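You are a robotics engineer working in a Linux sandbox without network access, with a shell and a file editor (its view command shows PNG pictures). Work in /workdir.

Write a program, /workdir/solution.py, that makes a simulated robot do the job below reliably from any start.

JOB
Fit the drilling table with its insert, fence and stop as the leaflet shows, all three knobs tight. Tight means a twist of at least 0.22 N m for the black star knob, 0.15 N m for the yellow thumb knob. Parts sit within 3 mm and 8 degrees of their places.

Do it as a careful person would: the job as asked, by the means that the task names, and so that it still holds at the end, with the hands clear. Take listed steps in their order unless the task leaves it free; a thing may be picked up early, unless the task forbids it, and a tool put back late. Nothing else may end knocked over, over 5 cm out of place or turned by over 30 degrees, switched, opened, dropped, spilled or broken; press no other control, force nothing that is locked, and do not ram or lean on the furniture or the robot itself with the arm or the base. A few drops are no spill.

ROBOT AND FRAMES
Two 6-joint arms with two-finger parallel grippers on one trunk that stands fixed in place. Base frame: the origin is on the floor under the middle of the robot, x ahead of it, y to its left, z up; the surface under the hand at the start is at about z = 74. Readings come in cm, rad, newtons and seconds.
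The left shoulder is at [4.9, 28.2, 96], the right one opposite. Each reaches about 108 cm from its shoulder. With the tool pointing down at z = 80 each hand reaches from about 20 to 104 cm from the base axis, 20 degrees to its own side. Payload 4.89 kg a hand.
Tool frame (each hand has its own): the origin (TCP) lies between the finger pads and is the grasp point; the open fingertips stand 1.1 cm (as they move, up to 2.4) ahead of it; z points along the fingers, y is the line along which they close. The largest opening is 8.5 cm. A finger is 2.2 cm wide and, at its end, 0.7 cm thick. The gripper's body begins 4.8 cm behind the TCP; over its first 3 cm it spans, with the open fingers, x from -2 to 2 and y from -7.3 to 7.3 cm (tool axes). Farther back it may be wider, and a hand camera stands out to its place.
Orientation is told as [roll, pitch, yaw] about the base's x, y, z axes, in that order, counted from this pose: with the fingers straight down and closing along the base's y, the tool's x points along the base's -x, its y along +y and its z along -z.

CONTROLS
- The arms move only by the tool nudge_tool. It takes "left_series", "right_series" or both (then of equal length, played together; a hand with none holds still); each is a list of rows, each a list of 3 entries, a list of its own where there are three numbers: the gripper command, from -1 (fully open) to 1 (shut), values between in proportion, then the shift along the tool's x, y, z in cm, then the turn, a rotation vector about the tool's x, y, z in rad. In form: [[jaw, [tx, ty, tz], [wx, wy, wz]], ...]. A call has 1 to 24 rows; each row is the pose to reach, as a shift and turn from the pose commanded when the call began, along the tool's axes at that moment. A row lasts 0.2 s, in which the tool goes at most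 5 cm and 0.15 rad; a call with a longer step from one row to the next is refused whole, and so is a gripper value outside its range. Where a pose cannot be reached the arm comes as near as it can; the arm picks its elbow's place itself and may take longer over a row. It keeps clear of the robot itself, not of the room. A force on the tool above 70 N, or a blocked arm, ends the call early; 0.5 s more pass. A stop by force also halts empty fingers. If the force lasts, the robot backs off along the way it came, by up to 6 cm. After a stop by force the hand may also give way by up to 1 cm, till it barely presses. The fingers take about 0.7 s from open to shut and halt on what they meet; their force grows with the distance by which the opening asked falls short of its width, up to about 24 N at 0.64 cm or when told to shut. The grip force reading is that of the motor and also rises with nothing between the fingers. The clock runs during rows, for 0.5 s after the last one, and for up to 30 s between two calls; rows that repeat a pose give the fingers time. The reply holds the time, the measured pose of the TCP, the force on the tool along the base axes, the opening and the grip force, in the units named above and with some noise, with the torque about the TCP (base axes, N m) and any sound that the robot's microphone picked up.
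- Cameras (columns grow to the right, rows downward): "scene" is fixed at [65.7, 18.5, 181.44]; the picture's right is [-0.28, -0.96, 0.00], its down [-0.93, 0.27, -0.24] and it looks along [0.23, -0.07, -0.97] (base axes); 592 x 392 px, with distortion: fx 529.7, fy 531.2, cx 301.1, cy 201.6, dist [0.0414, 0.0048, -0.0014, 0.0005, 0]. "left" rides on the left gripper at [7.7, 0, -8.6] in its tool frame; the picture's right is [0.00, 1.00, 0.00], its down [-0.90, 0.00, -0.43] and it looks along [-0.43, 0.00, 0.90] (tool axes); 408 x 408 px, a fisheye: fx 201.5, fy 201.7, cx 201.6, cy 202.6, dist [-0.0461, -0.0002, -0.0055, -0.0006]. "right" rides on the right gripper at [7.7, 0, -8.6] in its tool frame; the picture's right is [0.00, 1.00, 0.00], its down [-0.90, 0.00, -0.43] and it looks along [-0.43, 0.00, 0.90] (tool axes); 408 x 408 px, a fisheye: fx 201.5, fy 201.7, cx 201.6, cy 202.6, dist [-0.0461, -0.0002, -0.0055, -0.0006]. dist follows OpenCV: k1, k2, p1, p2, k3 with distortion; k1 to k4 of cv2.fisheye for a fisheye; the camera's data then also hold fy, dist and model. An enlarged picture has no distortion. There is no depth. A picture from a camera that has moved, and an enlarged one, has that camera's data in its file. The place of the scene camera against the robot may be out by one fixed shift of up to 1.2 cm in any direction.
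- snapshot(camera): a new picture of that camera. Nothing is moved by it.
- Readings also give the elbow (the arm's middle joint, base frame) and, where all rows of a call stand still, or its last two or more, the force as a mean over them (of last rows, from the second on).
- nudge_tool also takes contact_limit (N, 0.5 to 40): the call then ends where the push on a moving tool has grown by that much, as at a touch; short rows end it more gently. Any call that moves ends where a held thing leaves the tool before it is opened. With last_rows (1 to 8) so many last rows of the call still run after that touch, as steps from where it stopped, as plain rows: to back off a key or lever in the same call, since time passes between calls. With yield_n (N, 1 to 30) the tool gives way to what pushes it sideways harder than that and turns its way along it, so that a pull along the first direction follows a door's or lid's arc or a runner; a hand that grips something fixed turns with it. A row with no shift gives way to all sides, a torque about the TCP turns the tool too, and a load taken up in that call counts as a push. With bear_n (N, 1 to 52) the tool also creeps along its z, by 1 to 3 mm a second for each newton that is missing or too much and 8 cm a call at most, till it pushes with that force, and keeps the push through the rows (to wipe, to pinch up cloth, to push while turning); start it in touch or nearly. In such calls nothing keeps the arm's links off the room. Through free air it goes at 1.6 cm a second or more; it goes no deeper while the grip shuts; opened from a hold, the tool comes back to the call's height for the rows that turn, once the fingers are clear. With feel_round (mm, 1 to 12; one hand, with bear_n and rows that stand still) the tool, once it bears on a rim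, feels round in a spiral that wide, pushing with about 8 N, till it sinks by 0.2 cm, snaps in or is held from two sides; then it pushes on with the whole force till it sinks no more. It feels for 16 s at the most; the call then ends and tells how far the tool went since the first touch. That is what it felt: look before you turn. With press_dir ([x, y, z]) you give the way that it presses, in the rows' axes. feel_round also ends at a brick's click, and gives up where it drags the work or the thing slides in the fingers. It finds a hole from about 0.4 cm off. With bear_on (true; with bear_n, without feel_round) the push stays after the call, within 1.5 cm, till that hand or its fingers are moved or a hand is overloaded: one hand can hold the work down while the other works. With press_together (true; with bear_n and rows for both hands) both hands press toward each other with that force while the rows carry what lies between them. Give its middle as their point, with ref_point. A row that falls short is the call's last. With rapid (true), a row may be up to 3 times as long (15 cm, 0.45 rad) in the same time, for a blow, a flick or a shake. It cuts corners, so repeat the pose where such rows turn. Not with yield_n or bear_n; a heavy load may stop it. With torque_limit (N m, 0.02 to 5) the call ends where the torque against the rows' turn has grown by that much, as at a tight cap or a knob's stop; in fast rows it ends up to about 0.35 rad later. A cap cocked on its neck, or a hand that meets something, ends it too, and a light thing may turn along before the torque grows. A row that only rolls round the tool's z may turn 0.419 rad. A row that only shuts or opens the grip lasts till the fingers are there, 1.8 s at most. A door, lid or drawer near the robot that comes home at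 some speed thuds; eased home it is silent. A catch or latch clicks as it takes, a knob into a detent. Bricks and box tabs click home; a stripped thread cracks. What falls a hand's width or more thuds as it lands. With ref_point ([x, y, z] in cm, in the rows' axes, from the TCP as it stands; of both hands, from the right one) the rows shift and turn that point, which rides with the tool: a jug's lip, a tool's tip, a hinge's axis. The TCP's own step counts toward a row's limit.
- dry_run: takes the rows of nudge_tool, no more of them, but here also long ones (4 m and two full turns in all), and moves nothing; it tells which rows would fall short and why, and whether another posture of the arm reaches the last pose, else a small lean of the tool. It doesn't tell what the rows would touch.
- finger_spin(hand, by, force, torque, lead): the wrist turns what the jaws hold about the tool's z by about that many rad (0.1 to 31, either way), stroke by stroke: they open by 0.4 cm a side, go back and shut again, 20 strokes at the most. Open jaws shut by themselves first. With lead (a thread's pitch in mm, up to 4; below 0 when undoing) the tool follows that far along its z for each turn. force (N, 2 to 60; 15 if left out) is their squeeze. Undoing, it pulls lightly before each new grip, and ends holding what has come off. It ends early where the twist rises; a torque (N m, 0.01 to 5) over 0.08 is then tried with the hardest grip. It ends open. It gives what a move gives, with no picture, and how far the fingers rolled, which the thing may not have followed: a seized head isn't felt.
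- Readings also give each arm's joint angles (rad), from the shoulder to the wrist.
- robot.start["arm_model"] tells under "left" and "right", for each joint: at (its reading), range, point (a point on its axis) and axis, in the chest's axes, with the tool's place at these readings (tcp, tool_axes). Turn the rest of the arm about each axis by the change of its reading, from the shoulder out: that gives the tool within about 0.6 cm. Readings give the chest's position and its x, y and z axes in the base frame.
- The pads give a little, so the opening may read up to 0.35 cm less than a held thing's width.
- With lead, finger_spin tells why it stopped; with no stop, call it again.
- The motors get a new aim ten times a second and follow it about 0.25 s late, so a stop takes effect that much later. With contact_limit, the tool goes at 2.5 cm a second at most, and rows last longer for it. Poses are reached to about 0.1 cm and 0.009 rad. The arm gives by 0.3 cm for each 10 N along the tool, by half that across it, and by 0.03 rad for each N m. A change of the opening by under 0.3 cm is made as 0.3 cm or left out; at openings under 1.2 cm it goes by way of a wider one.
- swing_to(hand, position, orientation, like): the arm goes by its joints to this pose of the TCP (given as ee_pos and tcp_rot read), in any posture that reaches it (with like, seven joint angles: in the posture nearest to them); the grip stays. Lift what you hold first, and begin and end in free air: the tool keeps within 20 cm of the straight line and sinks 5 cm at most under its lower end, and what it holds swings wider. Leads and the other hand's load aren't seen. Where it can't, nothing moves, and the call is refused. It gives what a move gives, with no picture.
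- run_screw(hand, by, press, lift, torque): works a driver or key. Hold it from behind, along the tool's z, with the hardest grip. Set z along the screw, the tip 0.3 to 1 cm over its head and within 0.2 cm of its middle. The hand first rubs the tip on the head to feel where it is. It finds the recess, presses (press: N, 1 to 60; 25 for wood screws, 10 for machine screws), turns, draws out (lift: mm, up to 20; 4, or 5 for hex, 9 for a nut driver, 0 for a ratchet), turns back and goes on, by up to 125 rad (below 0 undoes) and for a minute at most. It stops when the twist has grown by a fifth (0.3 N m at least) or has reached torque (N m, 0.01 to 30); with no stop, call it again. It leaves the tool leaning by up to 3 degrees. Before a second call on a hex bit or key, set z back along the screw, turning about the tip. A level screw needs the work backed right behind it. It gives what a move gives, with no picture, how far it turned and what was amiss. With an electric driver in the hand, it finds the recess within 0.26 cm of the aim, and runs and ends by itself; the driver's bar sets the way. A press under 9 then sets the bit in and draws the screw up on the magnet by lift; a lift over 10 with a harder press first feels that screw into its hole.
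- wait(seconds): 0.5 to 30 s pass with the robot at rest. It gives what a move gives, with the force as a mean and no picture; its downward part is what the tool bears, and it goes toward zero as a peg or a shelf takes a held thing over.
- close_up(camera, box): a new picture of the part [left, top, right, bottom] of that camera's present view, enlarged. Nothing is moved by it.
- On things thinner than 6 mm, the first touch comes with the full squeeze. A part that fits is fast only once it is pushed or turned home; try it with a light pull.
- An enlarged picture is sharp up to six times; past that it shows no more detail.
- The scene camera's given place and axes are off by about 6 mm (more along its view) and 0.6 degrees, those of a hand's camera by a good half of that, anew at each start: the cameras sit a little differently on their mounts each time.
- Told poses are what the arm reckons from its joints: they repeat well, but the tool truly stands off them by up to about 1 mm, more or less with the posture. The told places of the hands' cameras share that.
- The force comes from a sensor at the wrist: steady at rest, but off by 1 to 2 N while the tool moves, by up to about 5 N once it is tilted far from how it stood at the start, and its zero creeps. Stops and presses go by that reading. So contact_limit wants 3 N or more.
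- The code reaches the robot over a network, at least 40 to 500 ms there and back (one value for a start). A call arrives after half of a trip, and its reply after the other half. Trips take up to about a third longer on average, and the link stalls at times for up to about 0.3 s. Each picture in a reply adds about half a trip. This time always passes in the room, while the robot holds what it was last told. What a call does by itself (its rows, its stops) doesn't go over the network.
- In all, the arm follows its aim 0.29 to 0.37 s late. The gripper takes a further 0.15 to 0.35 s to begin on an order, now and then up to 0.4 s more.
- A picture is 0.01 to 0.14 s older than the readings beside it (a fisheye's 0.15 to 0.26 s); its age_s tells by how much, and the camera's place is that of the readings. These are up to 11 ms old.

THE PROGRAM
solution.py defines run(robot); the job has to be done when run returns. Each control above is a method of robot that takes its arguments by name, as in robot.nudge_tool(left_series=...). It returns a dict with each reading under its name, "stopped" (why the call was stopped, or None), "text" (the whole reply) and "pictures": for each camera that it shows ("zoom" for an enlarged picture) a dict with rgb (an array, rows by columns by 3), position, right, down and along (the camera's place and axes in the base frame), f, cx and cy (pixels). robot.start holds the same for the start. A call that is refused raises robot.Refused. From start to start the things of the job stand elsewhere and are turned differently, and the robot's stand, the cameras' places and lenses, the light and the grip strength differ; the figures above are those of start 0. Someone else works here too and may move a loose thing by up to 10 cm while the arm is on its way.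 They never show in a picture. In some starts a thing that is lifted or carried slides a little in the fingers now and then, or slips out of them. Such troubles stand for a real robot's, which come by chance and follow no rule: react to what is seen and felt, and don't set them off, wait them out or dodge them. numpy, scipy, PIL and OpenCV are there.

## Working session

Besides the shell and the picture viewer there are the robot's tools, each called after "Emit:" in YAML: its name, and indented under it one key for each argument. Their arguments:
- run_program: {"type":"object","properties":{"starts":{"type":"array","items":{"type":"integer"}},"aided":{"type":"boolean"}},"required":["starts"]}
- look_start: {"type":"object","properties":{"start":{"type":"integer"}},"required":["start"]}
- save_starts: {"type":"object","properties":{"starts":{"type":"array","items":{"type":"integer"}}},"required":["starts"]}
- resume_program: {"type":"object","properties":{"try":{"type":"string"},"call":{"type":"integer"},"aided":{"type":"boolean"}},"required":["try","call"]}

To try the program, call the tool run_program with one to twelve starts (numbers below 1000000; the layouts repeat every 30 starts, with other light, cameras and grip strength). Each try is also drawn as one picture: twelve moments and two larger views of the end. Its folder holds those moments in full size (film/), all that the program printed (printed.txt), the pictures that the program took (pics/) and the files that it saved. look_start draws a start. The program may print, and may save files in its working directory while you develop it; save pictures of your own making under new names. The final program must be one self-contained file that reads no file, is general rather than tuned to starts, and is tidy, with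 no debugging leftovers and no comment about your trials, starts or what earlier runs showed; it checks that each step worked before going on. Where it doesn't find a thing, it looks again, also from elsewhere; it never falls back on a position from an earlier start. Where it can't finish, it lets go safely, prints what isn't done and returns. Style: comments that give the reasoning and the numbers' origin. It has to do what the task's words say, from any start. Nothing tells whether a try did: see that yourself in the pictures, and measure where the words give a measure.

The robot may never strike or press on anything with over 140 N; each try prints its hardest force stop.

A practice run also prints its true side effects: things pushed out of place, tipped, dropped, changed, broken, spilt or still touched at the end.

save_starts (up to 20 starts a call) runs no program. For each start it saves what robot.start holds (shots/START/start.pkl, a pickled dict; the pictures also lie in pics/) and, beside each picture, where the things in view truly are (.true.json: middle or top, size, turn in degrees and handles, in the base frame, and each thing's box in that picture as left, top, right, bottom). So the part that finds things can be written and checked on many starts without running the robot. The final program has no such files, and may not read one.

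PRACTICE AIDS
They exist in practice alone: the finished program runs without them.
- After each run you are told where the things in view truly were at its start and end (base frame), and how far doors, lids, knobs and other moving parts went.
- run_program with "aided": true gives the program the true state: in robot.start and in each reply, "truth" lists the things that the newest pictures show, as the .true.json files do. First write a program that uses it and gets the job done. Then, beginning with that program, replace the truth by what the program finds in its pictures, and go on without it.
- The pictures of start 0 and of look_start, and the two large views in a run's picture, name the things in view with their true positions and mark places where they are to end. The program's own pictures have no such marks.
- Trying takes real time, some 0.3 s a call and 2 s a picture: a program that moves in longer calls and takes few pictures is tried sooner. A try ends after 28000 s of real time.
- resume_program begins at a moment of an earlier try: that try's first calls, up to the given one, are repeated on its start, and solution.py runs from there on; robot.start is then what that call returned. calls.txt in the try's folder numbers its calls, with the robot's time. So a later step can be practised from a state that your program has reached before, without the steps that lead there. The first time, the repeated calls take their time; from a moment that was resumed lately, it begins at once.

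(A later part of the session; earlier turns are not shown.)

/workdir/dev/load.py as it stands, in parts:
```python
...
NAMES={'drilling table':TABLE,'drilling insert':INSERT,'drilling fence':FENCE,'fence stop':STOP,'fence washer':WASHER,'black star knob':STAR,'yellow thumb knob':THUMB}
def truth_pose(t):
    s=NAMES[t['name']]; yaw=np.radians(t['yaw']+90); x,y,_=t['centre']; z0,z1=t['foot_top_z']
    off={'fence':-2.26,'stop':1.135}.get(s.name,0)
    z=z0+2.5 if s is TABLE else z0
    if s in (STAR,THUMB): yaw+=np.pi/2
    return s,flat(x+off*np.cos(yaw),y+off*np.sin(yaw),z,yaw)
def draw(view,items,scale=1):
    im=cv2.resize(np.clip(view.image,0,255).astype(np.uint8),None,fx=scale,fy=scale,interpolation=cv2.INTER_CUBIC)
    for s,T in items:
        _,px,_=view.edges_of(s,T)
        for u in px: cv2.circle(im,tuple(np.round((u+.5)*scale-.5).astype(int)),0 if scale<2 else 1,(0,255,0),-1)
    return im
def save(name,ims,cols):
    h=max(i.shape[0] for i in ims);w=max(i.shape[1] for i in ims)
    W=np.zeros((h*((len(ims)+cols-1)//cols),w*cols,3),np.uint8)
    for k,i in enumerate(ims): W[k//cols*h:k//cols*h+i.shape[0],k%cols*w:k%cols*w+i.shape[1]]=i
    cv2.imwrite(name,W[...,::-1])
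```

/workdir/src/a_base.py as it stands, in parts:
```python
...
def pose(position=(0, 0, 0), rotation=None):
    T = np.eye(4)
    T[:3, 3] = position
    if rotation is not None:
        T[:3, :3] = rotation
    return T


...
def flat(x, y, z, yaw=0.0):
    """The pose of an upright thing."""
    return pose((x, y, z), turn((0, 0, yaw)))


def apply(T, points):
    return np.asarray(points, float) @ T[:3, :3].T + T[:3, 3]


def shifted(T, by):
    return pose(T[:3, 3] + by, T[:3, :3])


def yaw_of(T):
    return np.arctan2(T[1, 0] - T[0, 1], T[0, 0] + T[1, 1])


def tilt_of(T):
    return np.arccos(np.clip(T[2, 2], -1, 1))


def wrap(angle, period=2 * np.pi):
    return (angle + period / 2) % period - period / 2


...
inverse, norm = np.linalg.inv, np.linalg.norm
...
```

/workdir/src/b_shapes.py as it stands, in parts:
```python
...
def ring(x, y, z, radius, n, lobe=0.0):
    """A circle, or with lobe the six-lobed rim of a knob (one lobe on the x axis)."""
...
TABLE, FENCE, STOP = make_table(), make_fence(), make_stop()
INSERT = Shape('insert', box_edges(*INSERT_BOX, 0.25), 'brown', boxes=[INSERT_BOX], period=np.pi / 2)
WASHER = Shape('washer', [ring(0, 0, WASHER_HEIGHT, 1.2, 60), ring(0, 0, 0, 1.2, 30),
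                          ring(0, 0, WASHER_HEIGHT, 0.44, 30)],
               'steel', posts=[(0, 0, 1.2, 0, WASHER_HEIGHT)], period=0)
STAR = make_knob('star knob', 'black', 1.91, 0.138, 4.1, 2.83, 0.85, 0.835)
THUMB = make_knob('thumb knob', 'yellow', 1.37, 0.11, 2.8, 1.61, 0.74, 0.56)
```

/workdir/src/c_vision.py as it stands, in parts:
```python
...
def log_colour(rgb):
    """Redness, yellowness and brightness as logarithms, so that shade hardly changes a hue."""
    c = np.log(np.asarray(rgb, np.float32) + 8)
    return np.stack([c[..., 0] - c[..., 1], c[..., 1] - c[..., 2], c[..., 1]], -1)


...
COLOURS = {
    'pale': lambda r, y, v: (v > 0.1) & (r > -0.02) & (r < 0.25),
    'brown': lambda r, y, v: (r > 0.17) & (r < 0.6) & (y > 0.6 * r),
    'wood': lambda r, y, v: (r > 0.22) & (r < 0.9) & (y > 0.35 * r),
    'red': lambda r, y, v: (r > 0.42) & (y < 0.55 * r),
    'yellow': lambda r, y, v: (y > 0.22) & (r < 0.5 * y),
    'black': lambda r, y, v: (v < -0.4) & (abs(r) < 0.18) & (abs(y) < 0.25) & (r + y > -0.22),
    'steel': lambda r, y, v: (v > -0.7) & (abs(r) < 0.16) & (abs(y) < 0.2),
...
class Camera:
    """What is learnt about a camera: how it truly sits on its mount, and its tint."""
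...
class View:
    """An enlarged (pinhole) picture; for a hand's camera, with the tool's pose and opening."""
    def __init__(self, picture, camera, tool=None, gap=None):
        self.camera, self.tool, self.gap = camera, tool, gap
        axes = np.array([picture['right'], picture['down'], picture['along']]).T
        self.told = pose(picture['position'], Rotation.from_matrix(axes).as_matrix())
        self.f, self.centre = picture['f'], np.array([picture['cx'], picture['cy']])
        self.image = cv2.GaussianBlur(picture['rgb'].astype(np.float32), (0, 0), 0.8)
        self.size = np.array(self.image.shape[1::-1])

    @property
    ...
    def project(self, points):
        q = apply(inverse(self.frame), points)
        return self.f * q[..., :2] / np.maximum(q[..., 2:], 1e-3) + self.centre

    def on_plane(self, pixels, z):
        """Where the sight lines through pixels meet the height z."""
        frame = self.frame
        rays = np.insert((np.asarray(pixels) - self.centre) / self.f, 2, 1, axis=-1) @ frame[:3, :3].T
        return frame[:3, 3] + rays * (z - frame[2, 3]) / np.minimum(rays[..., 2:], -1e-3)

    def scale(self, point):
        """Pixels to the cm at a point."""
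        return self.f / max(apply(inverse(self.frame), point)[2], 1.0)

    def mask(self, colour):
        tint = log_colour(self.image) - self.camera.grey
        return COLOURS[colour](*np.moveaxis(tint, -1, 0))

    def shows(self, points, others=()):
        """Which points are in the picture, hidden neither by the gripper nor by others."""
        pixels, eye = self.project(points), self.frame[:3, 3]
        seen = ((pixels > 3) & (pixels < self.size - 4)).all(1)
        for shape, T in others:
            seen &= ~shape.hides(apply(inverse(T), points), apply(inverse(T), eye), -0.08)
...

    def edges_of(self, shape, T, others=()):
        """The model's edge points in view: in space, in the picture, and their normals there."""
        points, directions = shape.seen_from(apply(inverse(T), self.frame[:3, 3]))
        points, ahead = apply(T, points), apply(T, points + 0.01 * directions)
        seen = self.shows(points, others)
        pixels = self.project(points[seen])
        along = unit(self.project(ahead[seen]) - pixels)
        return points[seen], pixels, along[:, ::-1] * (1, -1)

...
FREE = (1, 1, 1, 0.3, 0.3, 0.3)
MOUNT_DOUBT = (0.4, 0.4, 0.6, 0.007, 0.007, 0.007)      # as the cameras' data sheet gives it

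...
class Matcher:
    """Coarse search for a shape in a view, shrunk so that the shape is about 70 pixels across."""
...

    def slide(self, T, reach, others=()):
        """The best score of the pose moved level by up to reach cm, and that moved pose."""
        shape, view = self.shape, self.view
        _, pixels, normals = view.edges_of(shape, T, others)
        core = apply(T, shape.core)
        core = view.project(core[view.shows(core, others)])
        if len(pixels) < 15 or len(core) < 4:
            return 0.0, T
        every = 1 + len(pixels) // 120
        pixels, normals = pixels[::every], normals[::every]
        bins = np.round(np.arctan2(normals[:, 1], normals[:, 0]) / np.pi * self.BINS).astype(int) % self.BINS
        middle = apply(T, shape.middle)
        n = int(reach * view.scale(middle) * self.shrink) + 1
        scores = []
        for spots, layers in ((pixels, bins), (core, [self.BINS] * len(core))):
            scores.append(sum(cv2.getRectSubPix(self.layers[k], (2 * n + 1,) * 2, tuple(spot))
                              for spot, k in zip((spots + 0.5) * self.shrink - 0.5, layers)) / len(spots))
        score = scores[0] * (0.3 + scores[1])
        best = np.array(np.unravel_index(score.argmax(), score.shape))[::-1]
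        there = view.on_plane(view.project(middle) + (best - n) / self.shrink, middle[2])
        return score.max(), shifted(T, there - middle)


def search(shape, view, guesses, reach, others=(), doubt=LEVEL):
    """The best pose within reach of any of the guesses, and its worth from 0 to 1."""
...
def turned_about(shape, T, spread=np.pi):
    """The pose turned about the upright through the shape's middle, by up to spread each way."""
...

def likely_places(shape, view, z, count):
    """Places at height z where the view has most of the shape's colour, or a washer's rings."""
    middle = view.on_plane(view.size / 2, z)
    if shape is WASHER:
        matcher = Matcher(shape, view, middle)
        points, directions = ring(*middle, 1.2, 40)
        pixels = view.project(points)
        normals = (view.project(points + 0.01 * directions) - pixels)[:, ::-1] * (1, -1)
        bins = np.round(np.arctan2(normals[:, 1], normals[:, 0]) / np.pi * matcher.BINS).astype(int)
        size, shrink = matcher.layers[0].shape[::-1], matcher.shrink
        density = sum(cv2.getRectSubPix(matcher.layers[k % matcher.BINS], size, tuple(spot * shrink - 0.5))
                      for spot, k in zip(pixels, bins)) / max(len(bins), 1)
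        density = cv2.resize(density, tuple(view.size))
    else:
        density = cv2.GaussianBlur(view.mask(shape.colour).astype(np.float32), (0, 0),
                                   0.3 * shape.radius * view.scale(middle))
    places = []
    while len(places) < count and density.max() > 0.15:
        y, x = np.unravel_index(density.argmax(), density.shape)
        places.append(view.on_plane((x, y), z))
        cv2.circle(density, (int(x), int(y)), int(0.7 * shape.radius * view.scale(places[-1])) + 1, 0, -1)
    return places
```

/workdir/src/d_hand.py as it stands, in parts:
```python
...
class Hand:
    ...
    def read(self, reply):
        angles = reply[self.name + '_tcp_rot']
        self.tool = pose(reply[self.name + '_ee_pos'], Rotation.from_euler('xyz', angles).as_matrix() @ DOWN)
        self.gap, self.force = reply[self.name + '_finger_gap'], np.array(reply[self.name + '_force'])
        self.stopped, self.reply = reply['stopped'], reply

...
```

View /workdir/pics/m.png

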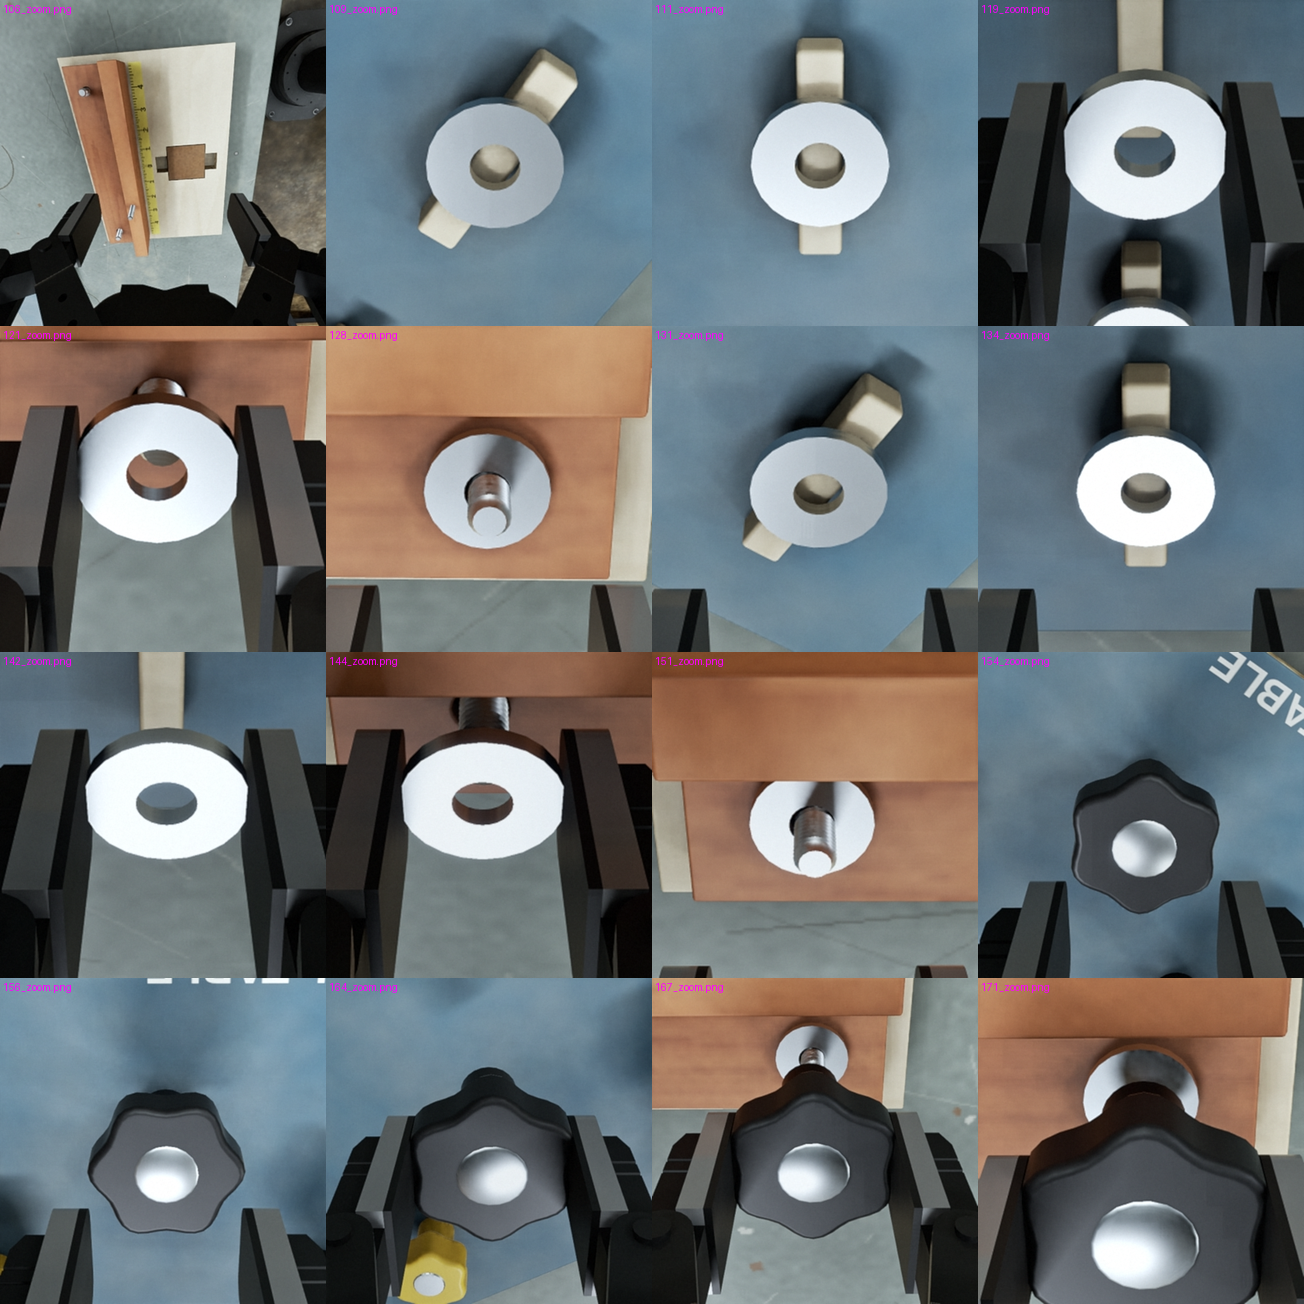

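```bash
cd /workdir && tail -4 runs/013_start0/calls.txt; cat > solution.py <<'EOF'
def run(robot):
    def show(r):
        print(r['t'], r['right_ee_pos'], r['right_tcp_rot'], r['right_force'], r['right_ft_torque'], r['right_finger_gap'], '|', r['stopped'])
        print('   TEXT', [l for l in r['text'].split('\n') if not l.startswith(('left_','right_','chest','t:'))])
        print('   keys',[k for k in r if not k.startswith(('left_','right_','chest'))])
        s=robot.snapshot(camera='right')
        print('   ', [(t['centre'],t['yaw'],t['tilt'],t['foot_top_z']) for t in s['truth'] if 'star' in t['name'] and t['centre'][0]<80])
    for by in (3,6,12,31,31,6):
        show(robot.finger_spin(hand='right',by=by,force=15,torque=0.35,lead=1.25))
EOF
```

```text
140 236.2 s nudge_tool
141 238.6 s nudge_tool
142 238.8 s close_up
143 239.0 s snapshot
```

Emit:
resume_program:
  try: "013_start0"
  call: 143
  aided: true

```text
start 0: the program ran to its end; ended at 445 s after 12 calls; force stops 0; side effects: none; picture: runs/014_start0/film.png
truly, at the start (base frame, cm): drilling table middle [87.6, 7.8, 76.7], turned -86.0 degrees; drilling insert middle [88.8, 34.1, 75.6], turned -92.0 degrees; drilling fence middle [96.9, 40.9, 78.1], turned -92.0 degrees; fence stop middle [89.4, 48.1, 77.5], turned -92.0 degrees; fence washer middle [89.5, -12.5, 75.8], turned -90.0 degrees; fence washer middle [96.5, -12.5, 75.8], turned -90.0 degrees; black star knob middle [96.5, -20.5, 76.9], turned -90.0 degrees; black star knob middle [90.5, -26.0, 76.9], turned -90.0 degrees; yellow thumb knob middle [96.5, -32.0, 76.3], turned -90.0 degrees; knob board middle [93.0, -22.5, 74.8], turned -90.0 degrees
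truly, at the end (base frame, cm): drilling table middle [65.0, 7.8, 76.7], turned -90.0 degrees; drilling insert middle [61.1, 7.8, 75.8], turned -90.0 degrees; drilling fence middle [70.5, 7.7, 79.7], turned -90.0 degrees; fence stop middle [89.4, 48.1, 77.5], turned -92.0 degrees; fence washer middle [71.5, 17.7, 78.1], turned -90.0 degrees; fence washer middle [71.5, -2.2, 78.1], turned -90.0 degrees; black star knob middle [96.5, -20.5, 76.9], turned -90.0 degrees; black star knob middle [71.5, 17.8, 80.3], turned -94.0 degrees; yellow thumb knob middle [96.5, -32.0, 76.3], turned -90.0 degrees; fence board middle [92.5, 41.0, 74.4], turned -92.0 degrees
256.4 [71.53, 17.76, 84.02] [0.0, 0.003, -0.908] [0.1, 0.2, -0.2] [-0.01, -0.01, -0.02] 5.67 | None
   TEXT ['fingers rolled: 3.002', 'strokes: 3']
   keys ['stopped', 'text', 't', 'fingers rolled', 'strokes', 'truth', 'pictures']
    [([71.5, 17.8, 81.0], 128.0, 0, [79.0, 83.1])]
286.3 [71.5, 17.81, 83.91] [0.007, 0.007, -0.62] [-0.5, 0.1, -0.6] [0.0, -0.09, -0.02] 5.73 | None
   TEXT ['fingers rolled: 6.004', 'strokes: 3']
   keys ['stopped', 'text', 't', 'fingers rolled', 'strokes', 'truth', 'pictures']
    [([71.5, 17.8, 80.9], 144.0, 0, [78.9, 83.0])]
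341.6 [71.51, 17.81, 83.74] [0.013, 0.003, -0.064] [-0.6, 0.2, -0.1] [-0.01, -0.1, -0.01] 5.73 | None
   TEXT ['fingers rolled: 12.008', 'strokes: 5']
   keys ['stopped', 'text', 't', 'fingers rolled', 'strokes', 'truth', 'pictures']
    [([71.5, 17.8, 80.7], 176.0, 0, [78.6, 82.7])]
418.4 [71.48, 17.81, 83.55] [0.017, 0.016, -0.513] [-0.2, 0.6, -0.3] [-0.07, -0.05, -0.02] 5.73 | the twist at the wrist rose to the torque asked for
   TEXT ['fingers rolled: 16.668', 'strokes: 8', 'stopped: the twist at the wrist rose to the torque asked for']
   keys ['stopped', 'text', 't', 'fingers rolled', 'strokes', 'truth', 'pictures']
    [([71.5, 17.8, 80.3], -90.0, 0, [78.3, 82.4])]
431.7 [71.49, 17.81, 83.58] [0.014, 0.016, -0.543] [-0.3, 0.5, -0.2] [-0.05, -0.06, -0.03] 5.73 | the twist at the wrist rose to the torque asked for
   TEXT ['fingers rolled: 0.0', 'strokes: 2', 'stopped: the twist at the wrist rose to the torque asked for']
   keys ['stopped', 'text', 't', 'fingers rolled', 'strokes', 'truth', 'pictures']
    [([71.5, 17.8, 80.3], -92.0, 0, [78.3, 82.4])]
445.1 [71.54, 17.77, 83.62] [0.01, 0.015, -0.579] [-0.7, 0.7, -0.2] [-0.07, -0.12, -0.03] 5.73 | the twist at the wrist rose to the torque asked for
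   TEXT ['fingers rolled: 0.0', 'strokes: 2', 'stopped: the twist at the wrist rose to the torque asked for']
   keys ['stopped', 'text', 't', 'fingers rolled', 'strokes', 'truth', 'pictures']
    [([71.5, 17.8, 80.3], -94.0, 0, [78.3, 82.4])]
```

```bash
cd /workdir && tail -13 runs/014_start0/calls.txt; cat > solution.py <<'EOF'
def run(robot):
    def show(r):
        print(r['t'], r['right_ee_pos'], r['right_tcp_rot'], r['right_force'], r['right_ft_torque'], r['right_finger_gap'], r['right_grip_force'],'|', (r['stopped'] or '')[:60])
    def tr():
        s=robot.snapshot(camera='right')
        print('   ', [(t['name'][:8],t['centre'],t['yaw']) for t in s['truth'] if t['centre'][0]<80 and ('star' in t['name'] or 'table' in t['name'])])
    tr()
    show(robot.nudge_tool(right_series=[[1,[0,0,0],[0,0,0]]]*3)); tr()
    for k in range(14):
        show(robot.nudge_tool(right_series=[[1,[0,0,0],[0,0,0.025]]]*3))
        if k%3==2: tr()
    for k in range(12):
        show(robot.nudge_tool(right_series=[[1,[0,0,0],[0,0,-0.04]]]*3))
        if k%3==2: tr()
EOF
```

```text
143 239.0 s snapshot
144 256.4 s finger_spin
145 256.6 s snapshot
146 286.3 s finger_spin
147 286.5 s snapshot
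148 341.6 s finger_spin
149 341.8 s snapshot
150 418.4 s finger_spin
151 418.6 s snapshot
152 431.7 s finger_spin
153 431.9 s snapshot
154 445.1 s finger_spin
155 445.2 s snapshot
```

Emit:
resume_program:
  try: "014_start0"
  call: 151
  aided: true

```text
start 0: the program ran to its end; ended at 458 s after 37 calls; force stops 0; side effects: drill knob is still touched; picture: runs/015_start0/film.png
truly, at the start (base frame, cm): drilling table middle [87.6, 7.8, 76.7], turned -86.0 degrees; drilling insert middle [88.8, 34.1, 75.6], turned -92.0 degrees; drilling fence middle [96.9, 40.9, 78.1], turned -92.0 degrees; fence stop middle [89.4, 48.1, 77.5], turned -92.0 degrees; fence washer middle [89.5, -12.5, 75.8], turned -90.0 degrees; fence washer middle [96.5, -12.5, 75.8], turned -90.0 degrees; black star knob middle [96.5, -20.5, 76.9], turned -90.0 degrees; black star knob middle [90.5, -26.0, 76.9], turned -90.0 degrees; yellow thumb knob middle [96.5, -32.0, 76.3], turned -90.0 degrees; knob board middle [93.0, -22.5, 74.8], turned -90.0 degrees
truly, at the end (base frame, cm): drilling table middle [65.0, 7.7, 76.7], turned -90.0 degrees; drilling insert middle [61.0, 7.7, 75.8], turned -90.0 degrees; drilling fence middle [70.4, 7.7, 79.7], turned -90.0 degrees; fence stop middle [89.4, 48.1, 77.5], turned -92.0 degrees; fence washer middle [71.4, 17.7, 78.1], turned -90.0 degrees; fence washer middle [71.5, -2.3, 78.1], turned -90.0 degrees; black star knob middle [96.5, -20.5, 76.9], turned -90.0 degrees; black star knob middle [71.4, 17.8, 80.3], turned -85.0 degrees; yellow thumb knob middle [96.5, -32.0, 76.3], turned -90.0 degrees; fence board middle [92.5, 41.0, 74.4], turned -92.0 degrees
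2, 0.013, -0.667] [-0.2, 0.0, 0.7] [0.15, -0.26, 0.57] 3.84 23.8 | 
432.3 [71.5, 17.81, 83.56] [0.012, 0.016, -0.693] [-1.9, -1.3, 1.2] [0.08, -0.16, 0.59] 3.84 23.6 | 
433.7 [71.51, 17.81, 83.56] [0.01, 0.016, -0.721] [-0.1, 0.1, 0.3] [-0.03, -0.19, 0.5] 3.84 23.6 | 
    [('drilling', [65.1, 7.8, 76.7], -90.0), ('black st', [71.5, 17.8, 80.3], -100.0)]
435.3 [71.5, 17.8, 83.56] [0.014, 0.019, -0.745] [0.7, 1.3, -0.3] [-0.12, 0.06, 0.73] 3.84 23.8 | 
436.6 [71.5, 17.8, 83.55] [0.012, 0.017, -0.769] [1.7, 1.4, -0.6] [-0.19, 0.12, 0.61] 3.84 24.2 | 
438.0 [71.49, 17.81, 83.55] [0.012, 0.017, -0.794] [-0.1, 0.3, 0.6] [-0.1, 0.05, 0.77] 3.87 24.2 | 
    [('drilling', [65.0, 7.8, 76.7], -90.0), ('black st', [71.5, 17.8, 80.3], -103.0)]
439.6 [71.49, 17.81, 83.55] [0.011, 0.016, -0.815] [-0.9, -0.2, 0.8] [-0.12, 0.0, 0.8] 3.87 23.5 | 
441.0 [71.49, 17.82, 83.55] [0.01, 0.015, -0.841] [-0.9, 0.2, 0.5] [-0.03, -0.18, 0.7] 3.87 23.9 | 
442.4 [71.5, 17.81, 83.55] [0.011, 0.016, -0.829] [1.3, 0.6, -0.4] [0.06, -0.12, -0.14] 3.87 24.4 | 
443.7 [71.49, 17.8, 83.56] [0.014, 0.021, -0.791] [-0.9, 0.4, 0.5] [0.03, -0.12, -0.23] 3.84 24.0 | 
445.1 [71.5, 17.79, 83.56] [0.014, 0.021, -0.759] [0.9, -0.2, -0.3] [-0.15, 0.04, -0.43] 3.81 24.0 | 
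    [('drilling', [65.0, 7.8, 76.7], -90.0), ('black st', [71.5, 17.8, 80.3], -104.0)]
446.7 [71.48, 17.79, 83.56] [0.012, 0.021, -0.722] [0.4, 0.8, -0.3] [-0.26, 0.03, -0.6] 3.84 24.2 | 
448.1 [71.43, 17.8, 83.55] [0.012, 0.016, -0.683] [-1.7, -0.5, 1.0] [-0.01, 0.14, -0.61] 3.84 24.1 | 
449.4 [71.43, 17.8, 83.55] [0.01, 0.019, -0.641] [-3.4, 1.6, -0.4] [0.25, -0.1, -0.54] 3.84 23.3 | 
    [('drilling', [65.0, 7.8, 76.7], -90.0), ('black st', [71.4, 17.8, 80.3], -98.0)]
451.0 [71.42, 17.79, 83.55] [0.012, 0.016, -0.597] [-1.7, 2.4, -0.2] [-0.1, 0.03, -0.5] 3.84 23.6 | 
452.4 [71.43, 17.79, 83.54] [0.012, 0.019, -0.558] [-2.8, 1.5, 0.3] [0.01, 0.14, -0.49] 3.84 23.7 | 
453.7 [71.44, 17.78, 83.55] [0.014, 0.018, -0.52] [-2.4, 2.6, -0.1] [-0.32, 0.02, -0.34] 3.84 24.0 | 
    [('drilling', [65.0, 7.7, 76.8], -90.0), ('black st', [71.5, 17.8, 80.3], -92.0)]
455.3 [71.44, 17.77, 83.54] [0.016, 0.016, -0.473] [0.4, 1.8, -0.1] [-0.35, -0.07, -0.34] 3.84 23.4 | 
456.7 [71.45, 17.79, 83.54] [0.014, 0.015, -0.436] [-1.2, -2.0, 0.9] [0.27, 0.0, -0.36] 3.84 23.7 | 
458.1 [71.42, 17.78, 83.54] [0.017, 0.01, -0.394] [-2.5, 1.2, 1.4] [-0.05, 0.1, -0.3] 3.84 23.9 | 
    [('drilling', [65.0, 7.7, 76.7], -90.0), ('black st', [71.4, 17.8, 80.3], -85.0)]
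```

```bash
cd /workdir && head -14 runs/015_start0/printed.txt | cut -c1-150
```

```text
    [('drilling', [65.1, 7.8, 76.7], -90.0), ('black st', [71.5, 17.8, 80.3], -90.0)]
420.7 [71.51, 17.79, 83.57] [0.017, 0.014, -0.515] [0.0, -0.1, -0.1] [-0.37, -0.13, -0.01] 3.81 24.4 | 
    [('drilling', [65.1, 7.8, 76.7], -90.0), ('black st', [71.5, 17.8, 80.3], -90.0)]
422.3 [71.5, 17.8, 83.57] [0.016, 0.014, -0.53] [-0.5, 0.0, 0.3] [0.01, -0.05, 0.32] 3.81 23.4 | 
423.6 [71.5, 17.81, 83.57] [0.016, 0.014, -0.553] [0.1, 1.4, -0.4] [-0.13, -0.04, 0.47] 3.81 23.5 | 
425.0 [71.5, 17.81, 83.57] [0.014, 0.014, -0.576] [-0.8, 0.0, 0.4] [-0.16, -0.06, 0.52] 3.81 23.6 | 
    [('drilling', [65.1, 7.8, 76.7], -90.0), ('black st', [71.5, 17.8, 80.3], -92.0)]
426.6 [71.5, 17.81, 83.57] [0.014, 0.012, -0.599] [1.4, 1.3, -0.5] [-0.02, -0.14, 0.51] 3.81 23.7 | 
428.0 [71.5, 17.81, 83.56] [0.012, 0.012, -0.622] [-1.6, -0.9, 1.1] [0.09, -0.05, 0.44] 3.81 23.5 | 
429.3 [71.49, 17.81, 83.56] [0.014, 0.012, -0.646] [-0.4, -0.2, 0.6] [0.01, 0.04, 0.52] 3.84 23.8 | 
    [('drilling', [65.1, 7.8, 76.7], -90.0), ('black st', [71.5, 17.8, 80.3], -96.0)]
430.9 [71.49, 17.81, 83.56] [0.012, 0.013, -0.667] [-0.2, 0.0, 0.7] [0.15, -0.26, 0.57] 3.84 23.8 | 
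432.3 [71.5, 17.81, 83.56] [0.012, 0.016, -0.693] [-1.9, -1.3, 1.2] [0.08, -0.16, 0.59] 3.84 23.6 | 
433.7 [71.51, 17.81, 83.56] [0.01, 0.016, -0.721] [-0.1, 0.1, 0.3] [-0.03, -0.19, 0.5] 3.84 23.6 | 
```

```bash
cd /workdir && python3 - <<'EOF'
s=open('src/c_vision.py').read()
a=s.index("def likely_places")
s=s[:a]+'''def likely_places(shape, view, z, allowed, others, count):
    """Places at height z, best first with their promise, where the view has a patch of the shape's
    colour and size, or a washer's ring. Left out: where allowed says no, and the other things."""
    middle = view.on_plane(view.size / 2, z)
    across = shape.radius * view.scale(middle)
    taken = np.zeros(view.size[::-1], np.uint8)
    for other, T in others:
        if other.colour == shape.colour or other is FENCE and shape in (INSERT, STOP):
            cv2.fillConvexPoly(taken, cv2.convexHull(view.project(apply(T, other.points)).astype(np.int32)), 1)
    if shape is WASHER:
        matcher = Matcher(shape, view, middle)
        _, pixels, normals = view.edges_of(shape, pose(middle), anywhere=True)
        density = sum(cv2.getRectSubPix(matcher.layers[k], matcher.layers[k].shape[::-1], tuple(spot))
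                      for spot, k in zip(pixels * matcher.shrink - 0.5, matcher.bins(normals)))
        density = cv2.resize(density / len(pixels), tuple(view.size)) * (1 - taken)
    else:
        mask = (view.mask(shape.colour) * (1 - taken)).astype(np.float32)
        density = cv2.GaussianBlur(mask, (0, 0), 0.3 * across) - 0.7 * cv2.blur(mask, (int(3 * across),) * 2)
    grid = view.on_plane(np.dstack(np.meshgrid(*map(np.arange, view.size))), z)
    density = np.float32(density * allowed(grid))
    places = []
    while len(places) < count and density.max() > 0.1:
        y, x = np.unravel_index(density.argmax(), density.shape)
        places.append((density[y, x], grid[y, x]))
        cv2.circle(density, (int(x), int(y)), int(0.7 * across) + 1, 0, -1)
    return places
'''
s=s.replace("def edges_of(self, shape, T, others=()):","def edges_of(self, shape, T, others=(), anywhere=False):")
s=s.replace("        seen = self.shows(points, others)\n","        seen = self.shows(points, others) | anywhere\n")
s=s.replace("        bins = np.round(np.arctan2(normals[:, 1], normals[:, 0]) / np.pi * self.BINS).astype(int) % self.BINS\n","")
s=s.replace("((pixels, bins), (core","((pixels, self.bins(normals)), (core")
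s=s.replace("    def slide(self, T","""    def bins(self, normals):
        return np.round(np.arctan2(normals[:, 1], normals[:, 0]) / np.pi * self.BINS).astype(int) % self.BINS

    def slide(self, T""")
s=s.replace('''    def mask(self, colour):
        tint = log_colour(self.image) - self.camera.grey
        return COLOURS[colour](*np.moveaxis(tint, -1, 0))
''','''    def mask(self, colour):
        if colour not in self.masks:
            self.masks[colour] = COLOURS[colour](*np.moveaxis(log_colour(self.image) - self.camera.grey, -1, 0))
        return self.masks[colour]

    def tint_at(self, points):
        x, y = self.project(points[self.shows(points)]).round().astype(int).T
        return log_colour(self.image[y, x])
''')
s=s.replace("        self.size = np.array(self.image.shape[1::-1])\n","        self.size, self.masks = np.array(self.image.shape[1::-1]), {}\n")
s+='''

def find(shape, views, allowed, others, rests):
    """The pose of a thing anywhere in these views, resting in one of the given ways, or None."""
    height = np.mean([apply(T, shape.middle)[2] for T in rests])
    places = [(promise, place, view) for view in views
              for promise, place in likely_places(shape, view, height, allowed, others, 4)]
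    best, best_worth = None, FOUND
    for _, place, view in sorted(places, key=lambda p: -p[0])[:8]:
        for rest in rests:
            middle = apply(rest, shape.middle)
            guess = shifted(rest, view.on_plane(view.project(place), middle[2]) - middle)
            T, worth = search(shape, view, turned_about(shape, guess), 0.5 * shape.radius, others)
            twin = any(s is shape and norm((T - P)[:3, 3]) < shape.radius for s, P in others)
            log('      find', shape.name, fmt(T), 'worth %.2f' % worth)
            if worth > best_worth and allowed(apply(T, shape.middle)) and not twin:
                best, best_worth = T, worth
        if best_worth > 0.86:
            break
    return best
'''
s=s.replace("MOUNT_DOUBT =","FOUND = 0.74                                   # true fits match 0.8 to 1, false ones up to 0.7\nMOUNT_DOUBT =")
open('src/c_vision.py','w').write(s)
EOF
cat > dev/log.py <<'EOF'


def log(*a): print(*a, flush=True)
def fmt(T): return '%s yaw %.3f tilt %.3f'%(np.round(T[:3,3],2),yaw_of(T),tilt_of(T))
EOF
sed -i "s#^src=.*#src=''.join(open(f).read() for f in sorted(glob.glob('/workdir/src/*.py')))+open('/workdir/dev/log.py').read()#" dev/load.py
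cat > dev/t2.py <<'EOF'
exec(open('/workdir/dev/load.py').read())
log=lambda *a:None
for st in (3,5,8,12,16,17):
    d=pickle.load(open(f'runs/011_start{st}/shots.pkl','rb'))
    cam=Camera('scene')
    full=View(d['scene'],cam)
    g=np.array([[x,y,74] for x in range(50,76,3) for y in range(-30,40,3)]); cam.grey=np.median(full.tint_at(g),0)
    tiles=[View(t,cam) for t in d['tiles']]
    tr=[truth_pose(t) for t in d['truth'] if t['name'] in NAMES]
    allowed=lambda p:(p[...,0]>45)&(p[...,0]<108)&(abs(p[...,1])<62)
    others=[]; t0=time.time(); out=[]
    for s,z in ((TABLE,76.5),(FENCE,74.9),(STOP,74.9),(INSERT,74.9),(STAR,74.9),(STAR,74.9),(THUMB,74.9),(WASHER,75.7),(WASHER,75.7)):
        T=find(s,[full] if s.radius>8 else tiles,allowed,others,[flat(0,0,z)])
        if T is None: out.append(s.name+' NONE'); continue
        Tt=min((P for a,P in tr if a is s),key=lambda P:norm((P-T)[:3,3]))
        out.append('%s %s %.2f'%(s.name[:3],np.round((T-Tt)[:2,3],1),wrap(yaw_of(T)-yaw_of(Tt),s.period or 1e-9)))
        others.append((s,T))
    print(st,'%.1fs'%(time.time()-t0),' | '.join(out))
EOF
python3 dev/t2.py
```

```text
3 3.2s tab [0.5 0.4] -0.00 | fen [0.7 0.5] -0.01 | sto [0.6 0.2] -0.02 | ins [0.6 0.3] -0.00 | sta [0.3 0.6] -0.01 | sta [0.3 0.5] -0.01 | thu [0.2 0.7] -0.00 | was [0.3 0.5] 0.00 | was [0.4 0.5] 0.00
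5 4.1s tab [-0.   0.2] -0.00 | fen [0.2 0.3] -0.01 | sto [0.2 0.1] -0.03 | ins [0.1 0.1] -0.02 | star knob NONE | star knob NONE | thu [-0.2  0. ] -0.01 | was [-0.  0.] -0.00 | was [-0.1  0. ] 0.00
8 2.8s tab [ 1.1 -0.3] 0.00 | fen [ 0.9 -0. ] 0.00 | sto [ 0.7 -0.1] -0.00 | ins [ 0.8 -0.1] 0.01 | sta [ 1.2 -0.6] 0.00 | sta [ 1.2 -0.5] 0.00 | thu [ 1.3 -0.6] 0.00 | was [ 1.2 -0.5] -0.00 | was [ 1.1 -0.4] -0.00
12 2.9s tab [-0.1  0.8] -0.01 | fen [-0.   0.8] -0.01 | sto [0.  0.7] 0.01 | ins [-0.   0.7] -0.01 | sta [-0.2  0.8] -0.02 | sta [-0.2  0.9] -0.00 | thu [-0.3  0.9] -0.00 | was [-0.2  0.8] -0.00 | was [-0.2  0.9] -0.00
16 4.7s tab [-0.7  0.3] -0.00 | fen [-0.4  0.5] -0.01 | sto [-0.6  0.3] -0.02 | ins [-0.6  0.3] -0.02 | star knob NONE | star knob NONE | thu [-0.9  0.1] -0.02 | was [-0.7  0.2] 0.00 | was [-0.7  0.2] 0.00
17 3.9s tab [-0.  -1.2] -0.01 | fen [ 0.1 -1.2] -0.01 | sto [-0.1 -1.6] -0.02 | ins [-0.1 -1.4] -0.01 | star knob NONE | star knob NONE | thu [-0.1 -1.2] -0.01 | was [-0.1 -1.2] -0.00 | was [-0.1 -1.2] -0.00
```

```bash
cd /workdir && cat > dev/t3.py <<'EOF'
exec(open('/workdir/dev/load.py').read())
ims=[]
for st in (3,5,8,12,16,17):
    d=pickle.load(open(f'runs/011_start{st}/shots.pkl','rb'))
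    cam=Camera('scene')
    full=View(d['scene'],cam)
    g=np.array([[x,y,74] for x in range(50,76,3) for y in range(-30,40,3)]); cam.grey=np.median(full.tint_at(g),0)
    v=View(d['tiles'][2],cam)
    tr=[truth_pose(t) for t in d['truth'] if t['name'] in NAMES]
    T=[P for a,P in tr if a is STAR][0]
    T,w=search(STAR,v,[T],2)
    c=v.tint_at(apply(T,STAR.core))-cam.grey
    print(st,cam.grey.round(2),round(w,2),np.percentile(c,[10,50,90],axis=0).round(2).T.tolist())
    b=v.tint_at(np.array([[x,y,74.9] for x in (88,90,92,94) for y in (-17,-18,-31,-33)]))-cam.grey
    print('   board',np.percentile(b,[10,50,90],axis=0).round(2).T.tolist())
    im=draw(v,[]); m=im.copy(); m[v.mask('black')]=(255,0,255); ims+=[im,m]
save('pics/t1.png',[cv2.resize(i,None,fx=.6,fy=.6) for i in ims],4)
EOF
python3 dev/t3.py
```

```text
3 [-0.1  -0.01  5.16] 0.95 [[0.02, 0.03, 0.05], [-0.09, -0.07, -0.04], [-0.94, -0.9, -0.17]]
   board [[-0.2, -0.18, -0.14], [-0.17, -0.15, -0.12], [-0.32, -0.17, -0.11]]
5 [-0.04  0.07  5.21] 0.92 [[0.02, 0.03, 0.04], [-0.06, -0.06, -0.05], [-0.96, -0.92, 0.05]]
   board [[-0.2, -0.17, -0.13], [-0.14, -0.13, -0.11], [-0.41, -0.23, -0.18]]
8 [-0.07 -0.02  5.16] 0.92 [[-0.01, 0.0, 0.02], [-0.1, -0.09, -0.03], [-0.94, -0.85, -0.11]]
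   board [[-0.21, -0.17, -0.14], [-0.13, -0.1, -0.09], [-0.29, -0.17, -0.12]]
12 [-0.03  0.02  5.3 ] 0.96 [[-0.1, 0.01, 0.02], [-0.13, -0.08, -0.06], [-1.68, -0.84, -0.68]]
   board [[-0.2, -0.17, -0.13], [-0.14, -0.11, -0.09], [-0.29, -0.12, -0.07]]
16 [-0.05  0.03  5.04] 0.93 [[0.03, 0.03, 0.05], [-0.07, -0.06, -0.05], [-0.85, -0.81, 0.07]]
   board [[-0.18, -0.17, -0.11], [-0.16, -0.14, -0.11], [-0.55, -0.22, -0.14]]
17 [-0.17 -0.05  5.19] 0.95 [[0.01, 0.02, 0.04], [-0.09, -0.07, -0.05], [-0.97, -0.94, 0.02]]
   board [[-0.22, -0.17, -0.11], [-0.16, -0.13, -0.11], [-0.21, -0.16, -0.12]]
```

View /workdir/pics/t1.png

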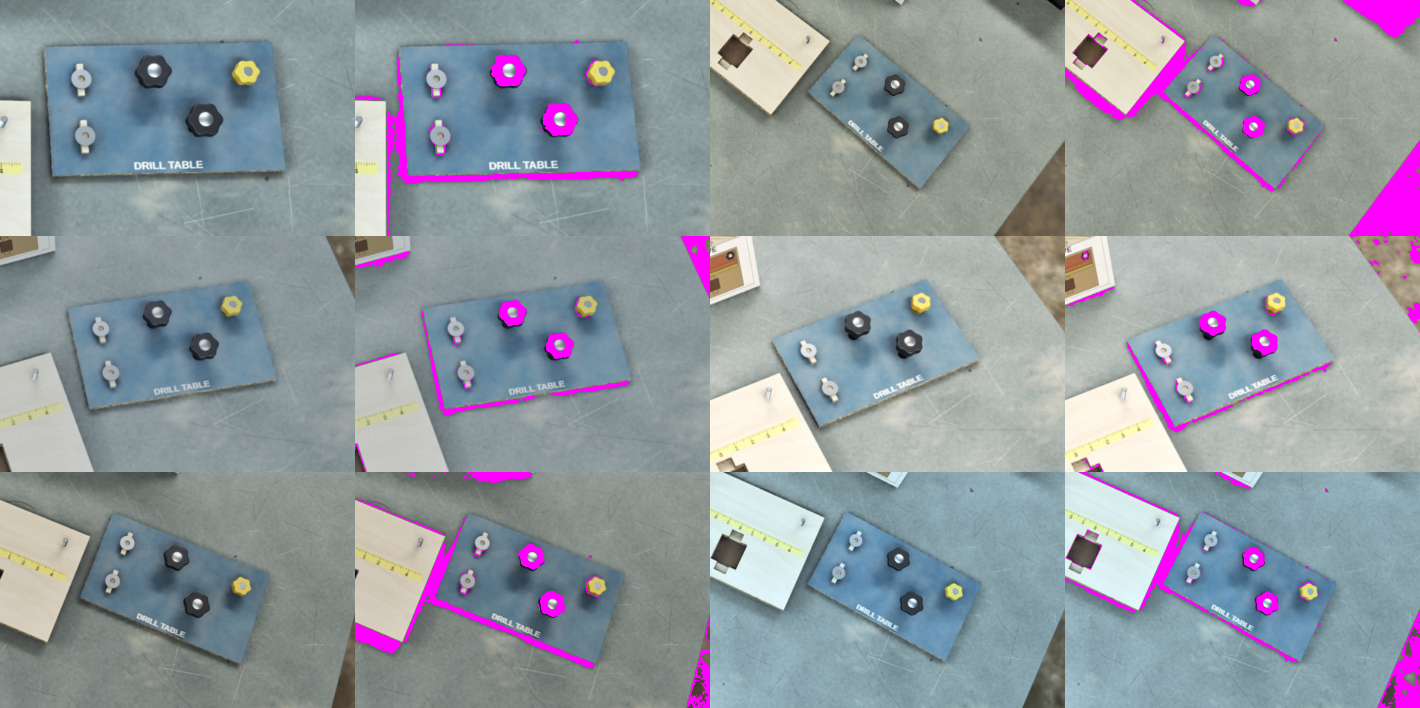

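```bash
cd /workdir && python3 - <<'EOF'
s=open('src/c_vision.py').read()
s=s.replace("(v < -0.4) & (abs(r) < 0.18) & (abs(y) < 0.25) & (r + y > -0.22)","(v < -0.55) & (abs(r) < 0.14) & (y < 0.06) & (r + y > -0.25)")
s=s.replace('''        mask = (view.mask(shape.colour) * (1 - taken)).astype(np.float32)
        density = cv2.GaussianBlur(mask, (0, 0), 0.3 * across) - 0.7 * cv2.blur(mask, (int(3 * across),) * 2)
''','''        mask = cv2.morphologyEx(view.mask(shape.colour) * (1 - taken), cv2.MORPH_CLOSE,
                                np.ones((int(0.5 * across) + 1,) * 2)).astype(np.float32)   # fills a knob's cap
        density = cv2.GaussianBlur(mask, (0, 0), 0.3 * across) - cv2.blur(mask, (int(2.5 * across),) * 2)
''')
s=s.replace("allowed, others, 4)]","allowed, others, 6)]").replace("-p[0])[:8]:","-p[0])[:10]:")
open('src/c_vision.py','w').write(s)
EOF
python3 dev/t2.py
```

```text
3 2.3s tab [0.5 0.4] -0.00 | fen [0.7 0.5] -0.01 | sto [0.6 0.2] -0.03 | ins [0.6 0.3] -0.00 | sta [0.3 0.6] -0.01 | sta [0.3 0.5] -0.01 | thu [0.2 0.7] -0.00 | was [0.3 0.5] 0.00 | was [0.4 0.5] 0.00
5 2.7s tab [-0.   0.2] -0.00 | fen [0.2 0.3] -0.01 | sto [0.2 0.1] -0.03 | ins [0.1 0.1] -0.02 | sta [-0.1  0.1] 0.00 | sta [-0.1  0. ] -0.01 | thu [-0.2  0. ] -0.01 | was [-0.  0.] -0.00 | was [-0.1  0. ] 0.00
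8 2.4s tab [ 1.1 -0.3] 0.00 | fen [ 0.9 -0. ] 0.00 | sto [ 0.7 -0.1] -0.00 | ins [ 0.8 -0.1] 0.01 | sta [ 1.2 -0.6] 0.00 | sta [ 1.2 -0.5] 0.00 | thu [ 1.3 -0.6] 0.00 | was [ 1.2 -0.5] -0.00 | was [ 1.1 -0.4] -0.00
12 2.4s tab [-0.1  0.8] -0.01 | fen [-0.   0.9] -0.01 | sto [0.  0.7] 0.00 | ins [-0.   0.7] -0.01 | sta [-0.2  0.8] -0.02 | sta [-0.2  0.9] -0.00 | thu [-0.3  0.9] -0.00 | was [-0.2  0.8] -0.00 | was [-0.2  0.9] -0.00
16 3.0s tab [-0.7  0.3] -0.00 | fen [-0.4  0.5] -0.01 | sto [-0.6  0.3] -0.02 | ins [-0.6  0.3] -0.02 | sta [-0.8  0.2] -0.00 | sta [-0.8  0.2] -0.00 | thu [-0.9  0.1] -0.02 | was [-0.7  0.2] 0.00 | was [-0.7  0.2] 0.00
17 2.3s tab [-0.  -1.2] -0.01 | fen [ 0.1 -1.2] -0.01 | sto [-0.1 -1.6] -0.02 | ins [-0.1 -1.4] -0.01 | sta [-0.1 -1.2] -0.00 | sta [-0.1 -1.2] -0.00 | thu [-0.1 -1.2] -0.01 | was [-0.1 -1.2] -0.00 | was [-0.1 -1.2] -0.00
```

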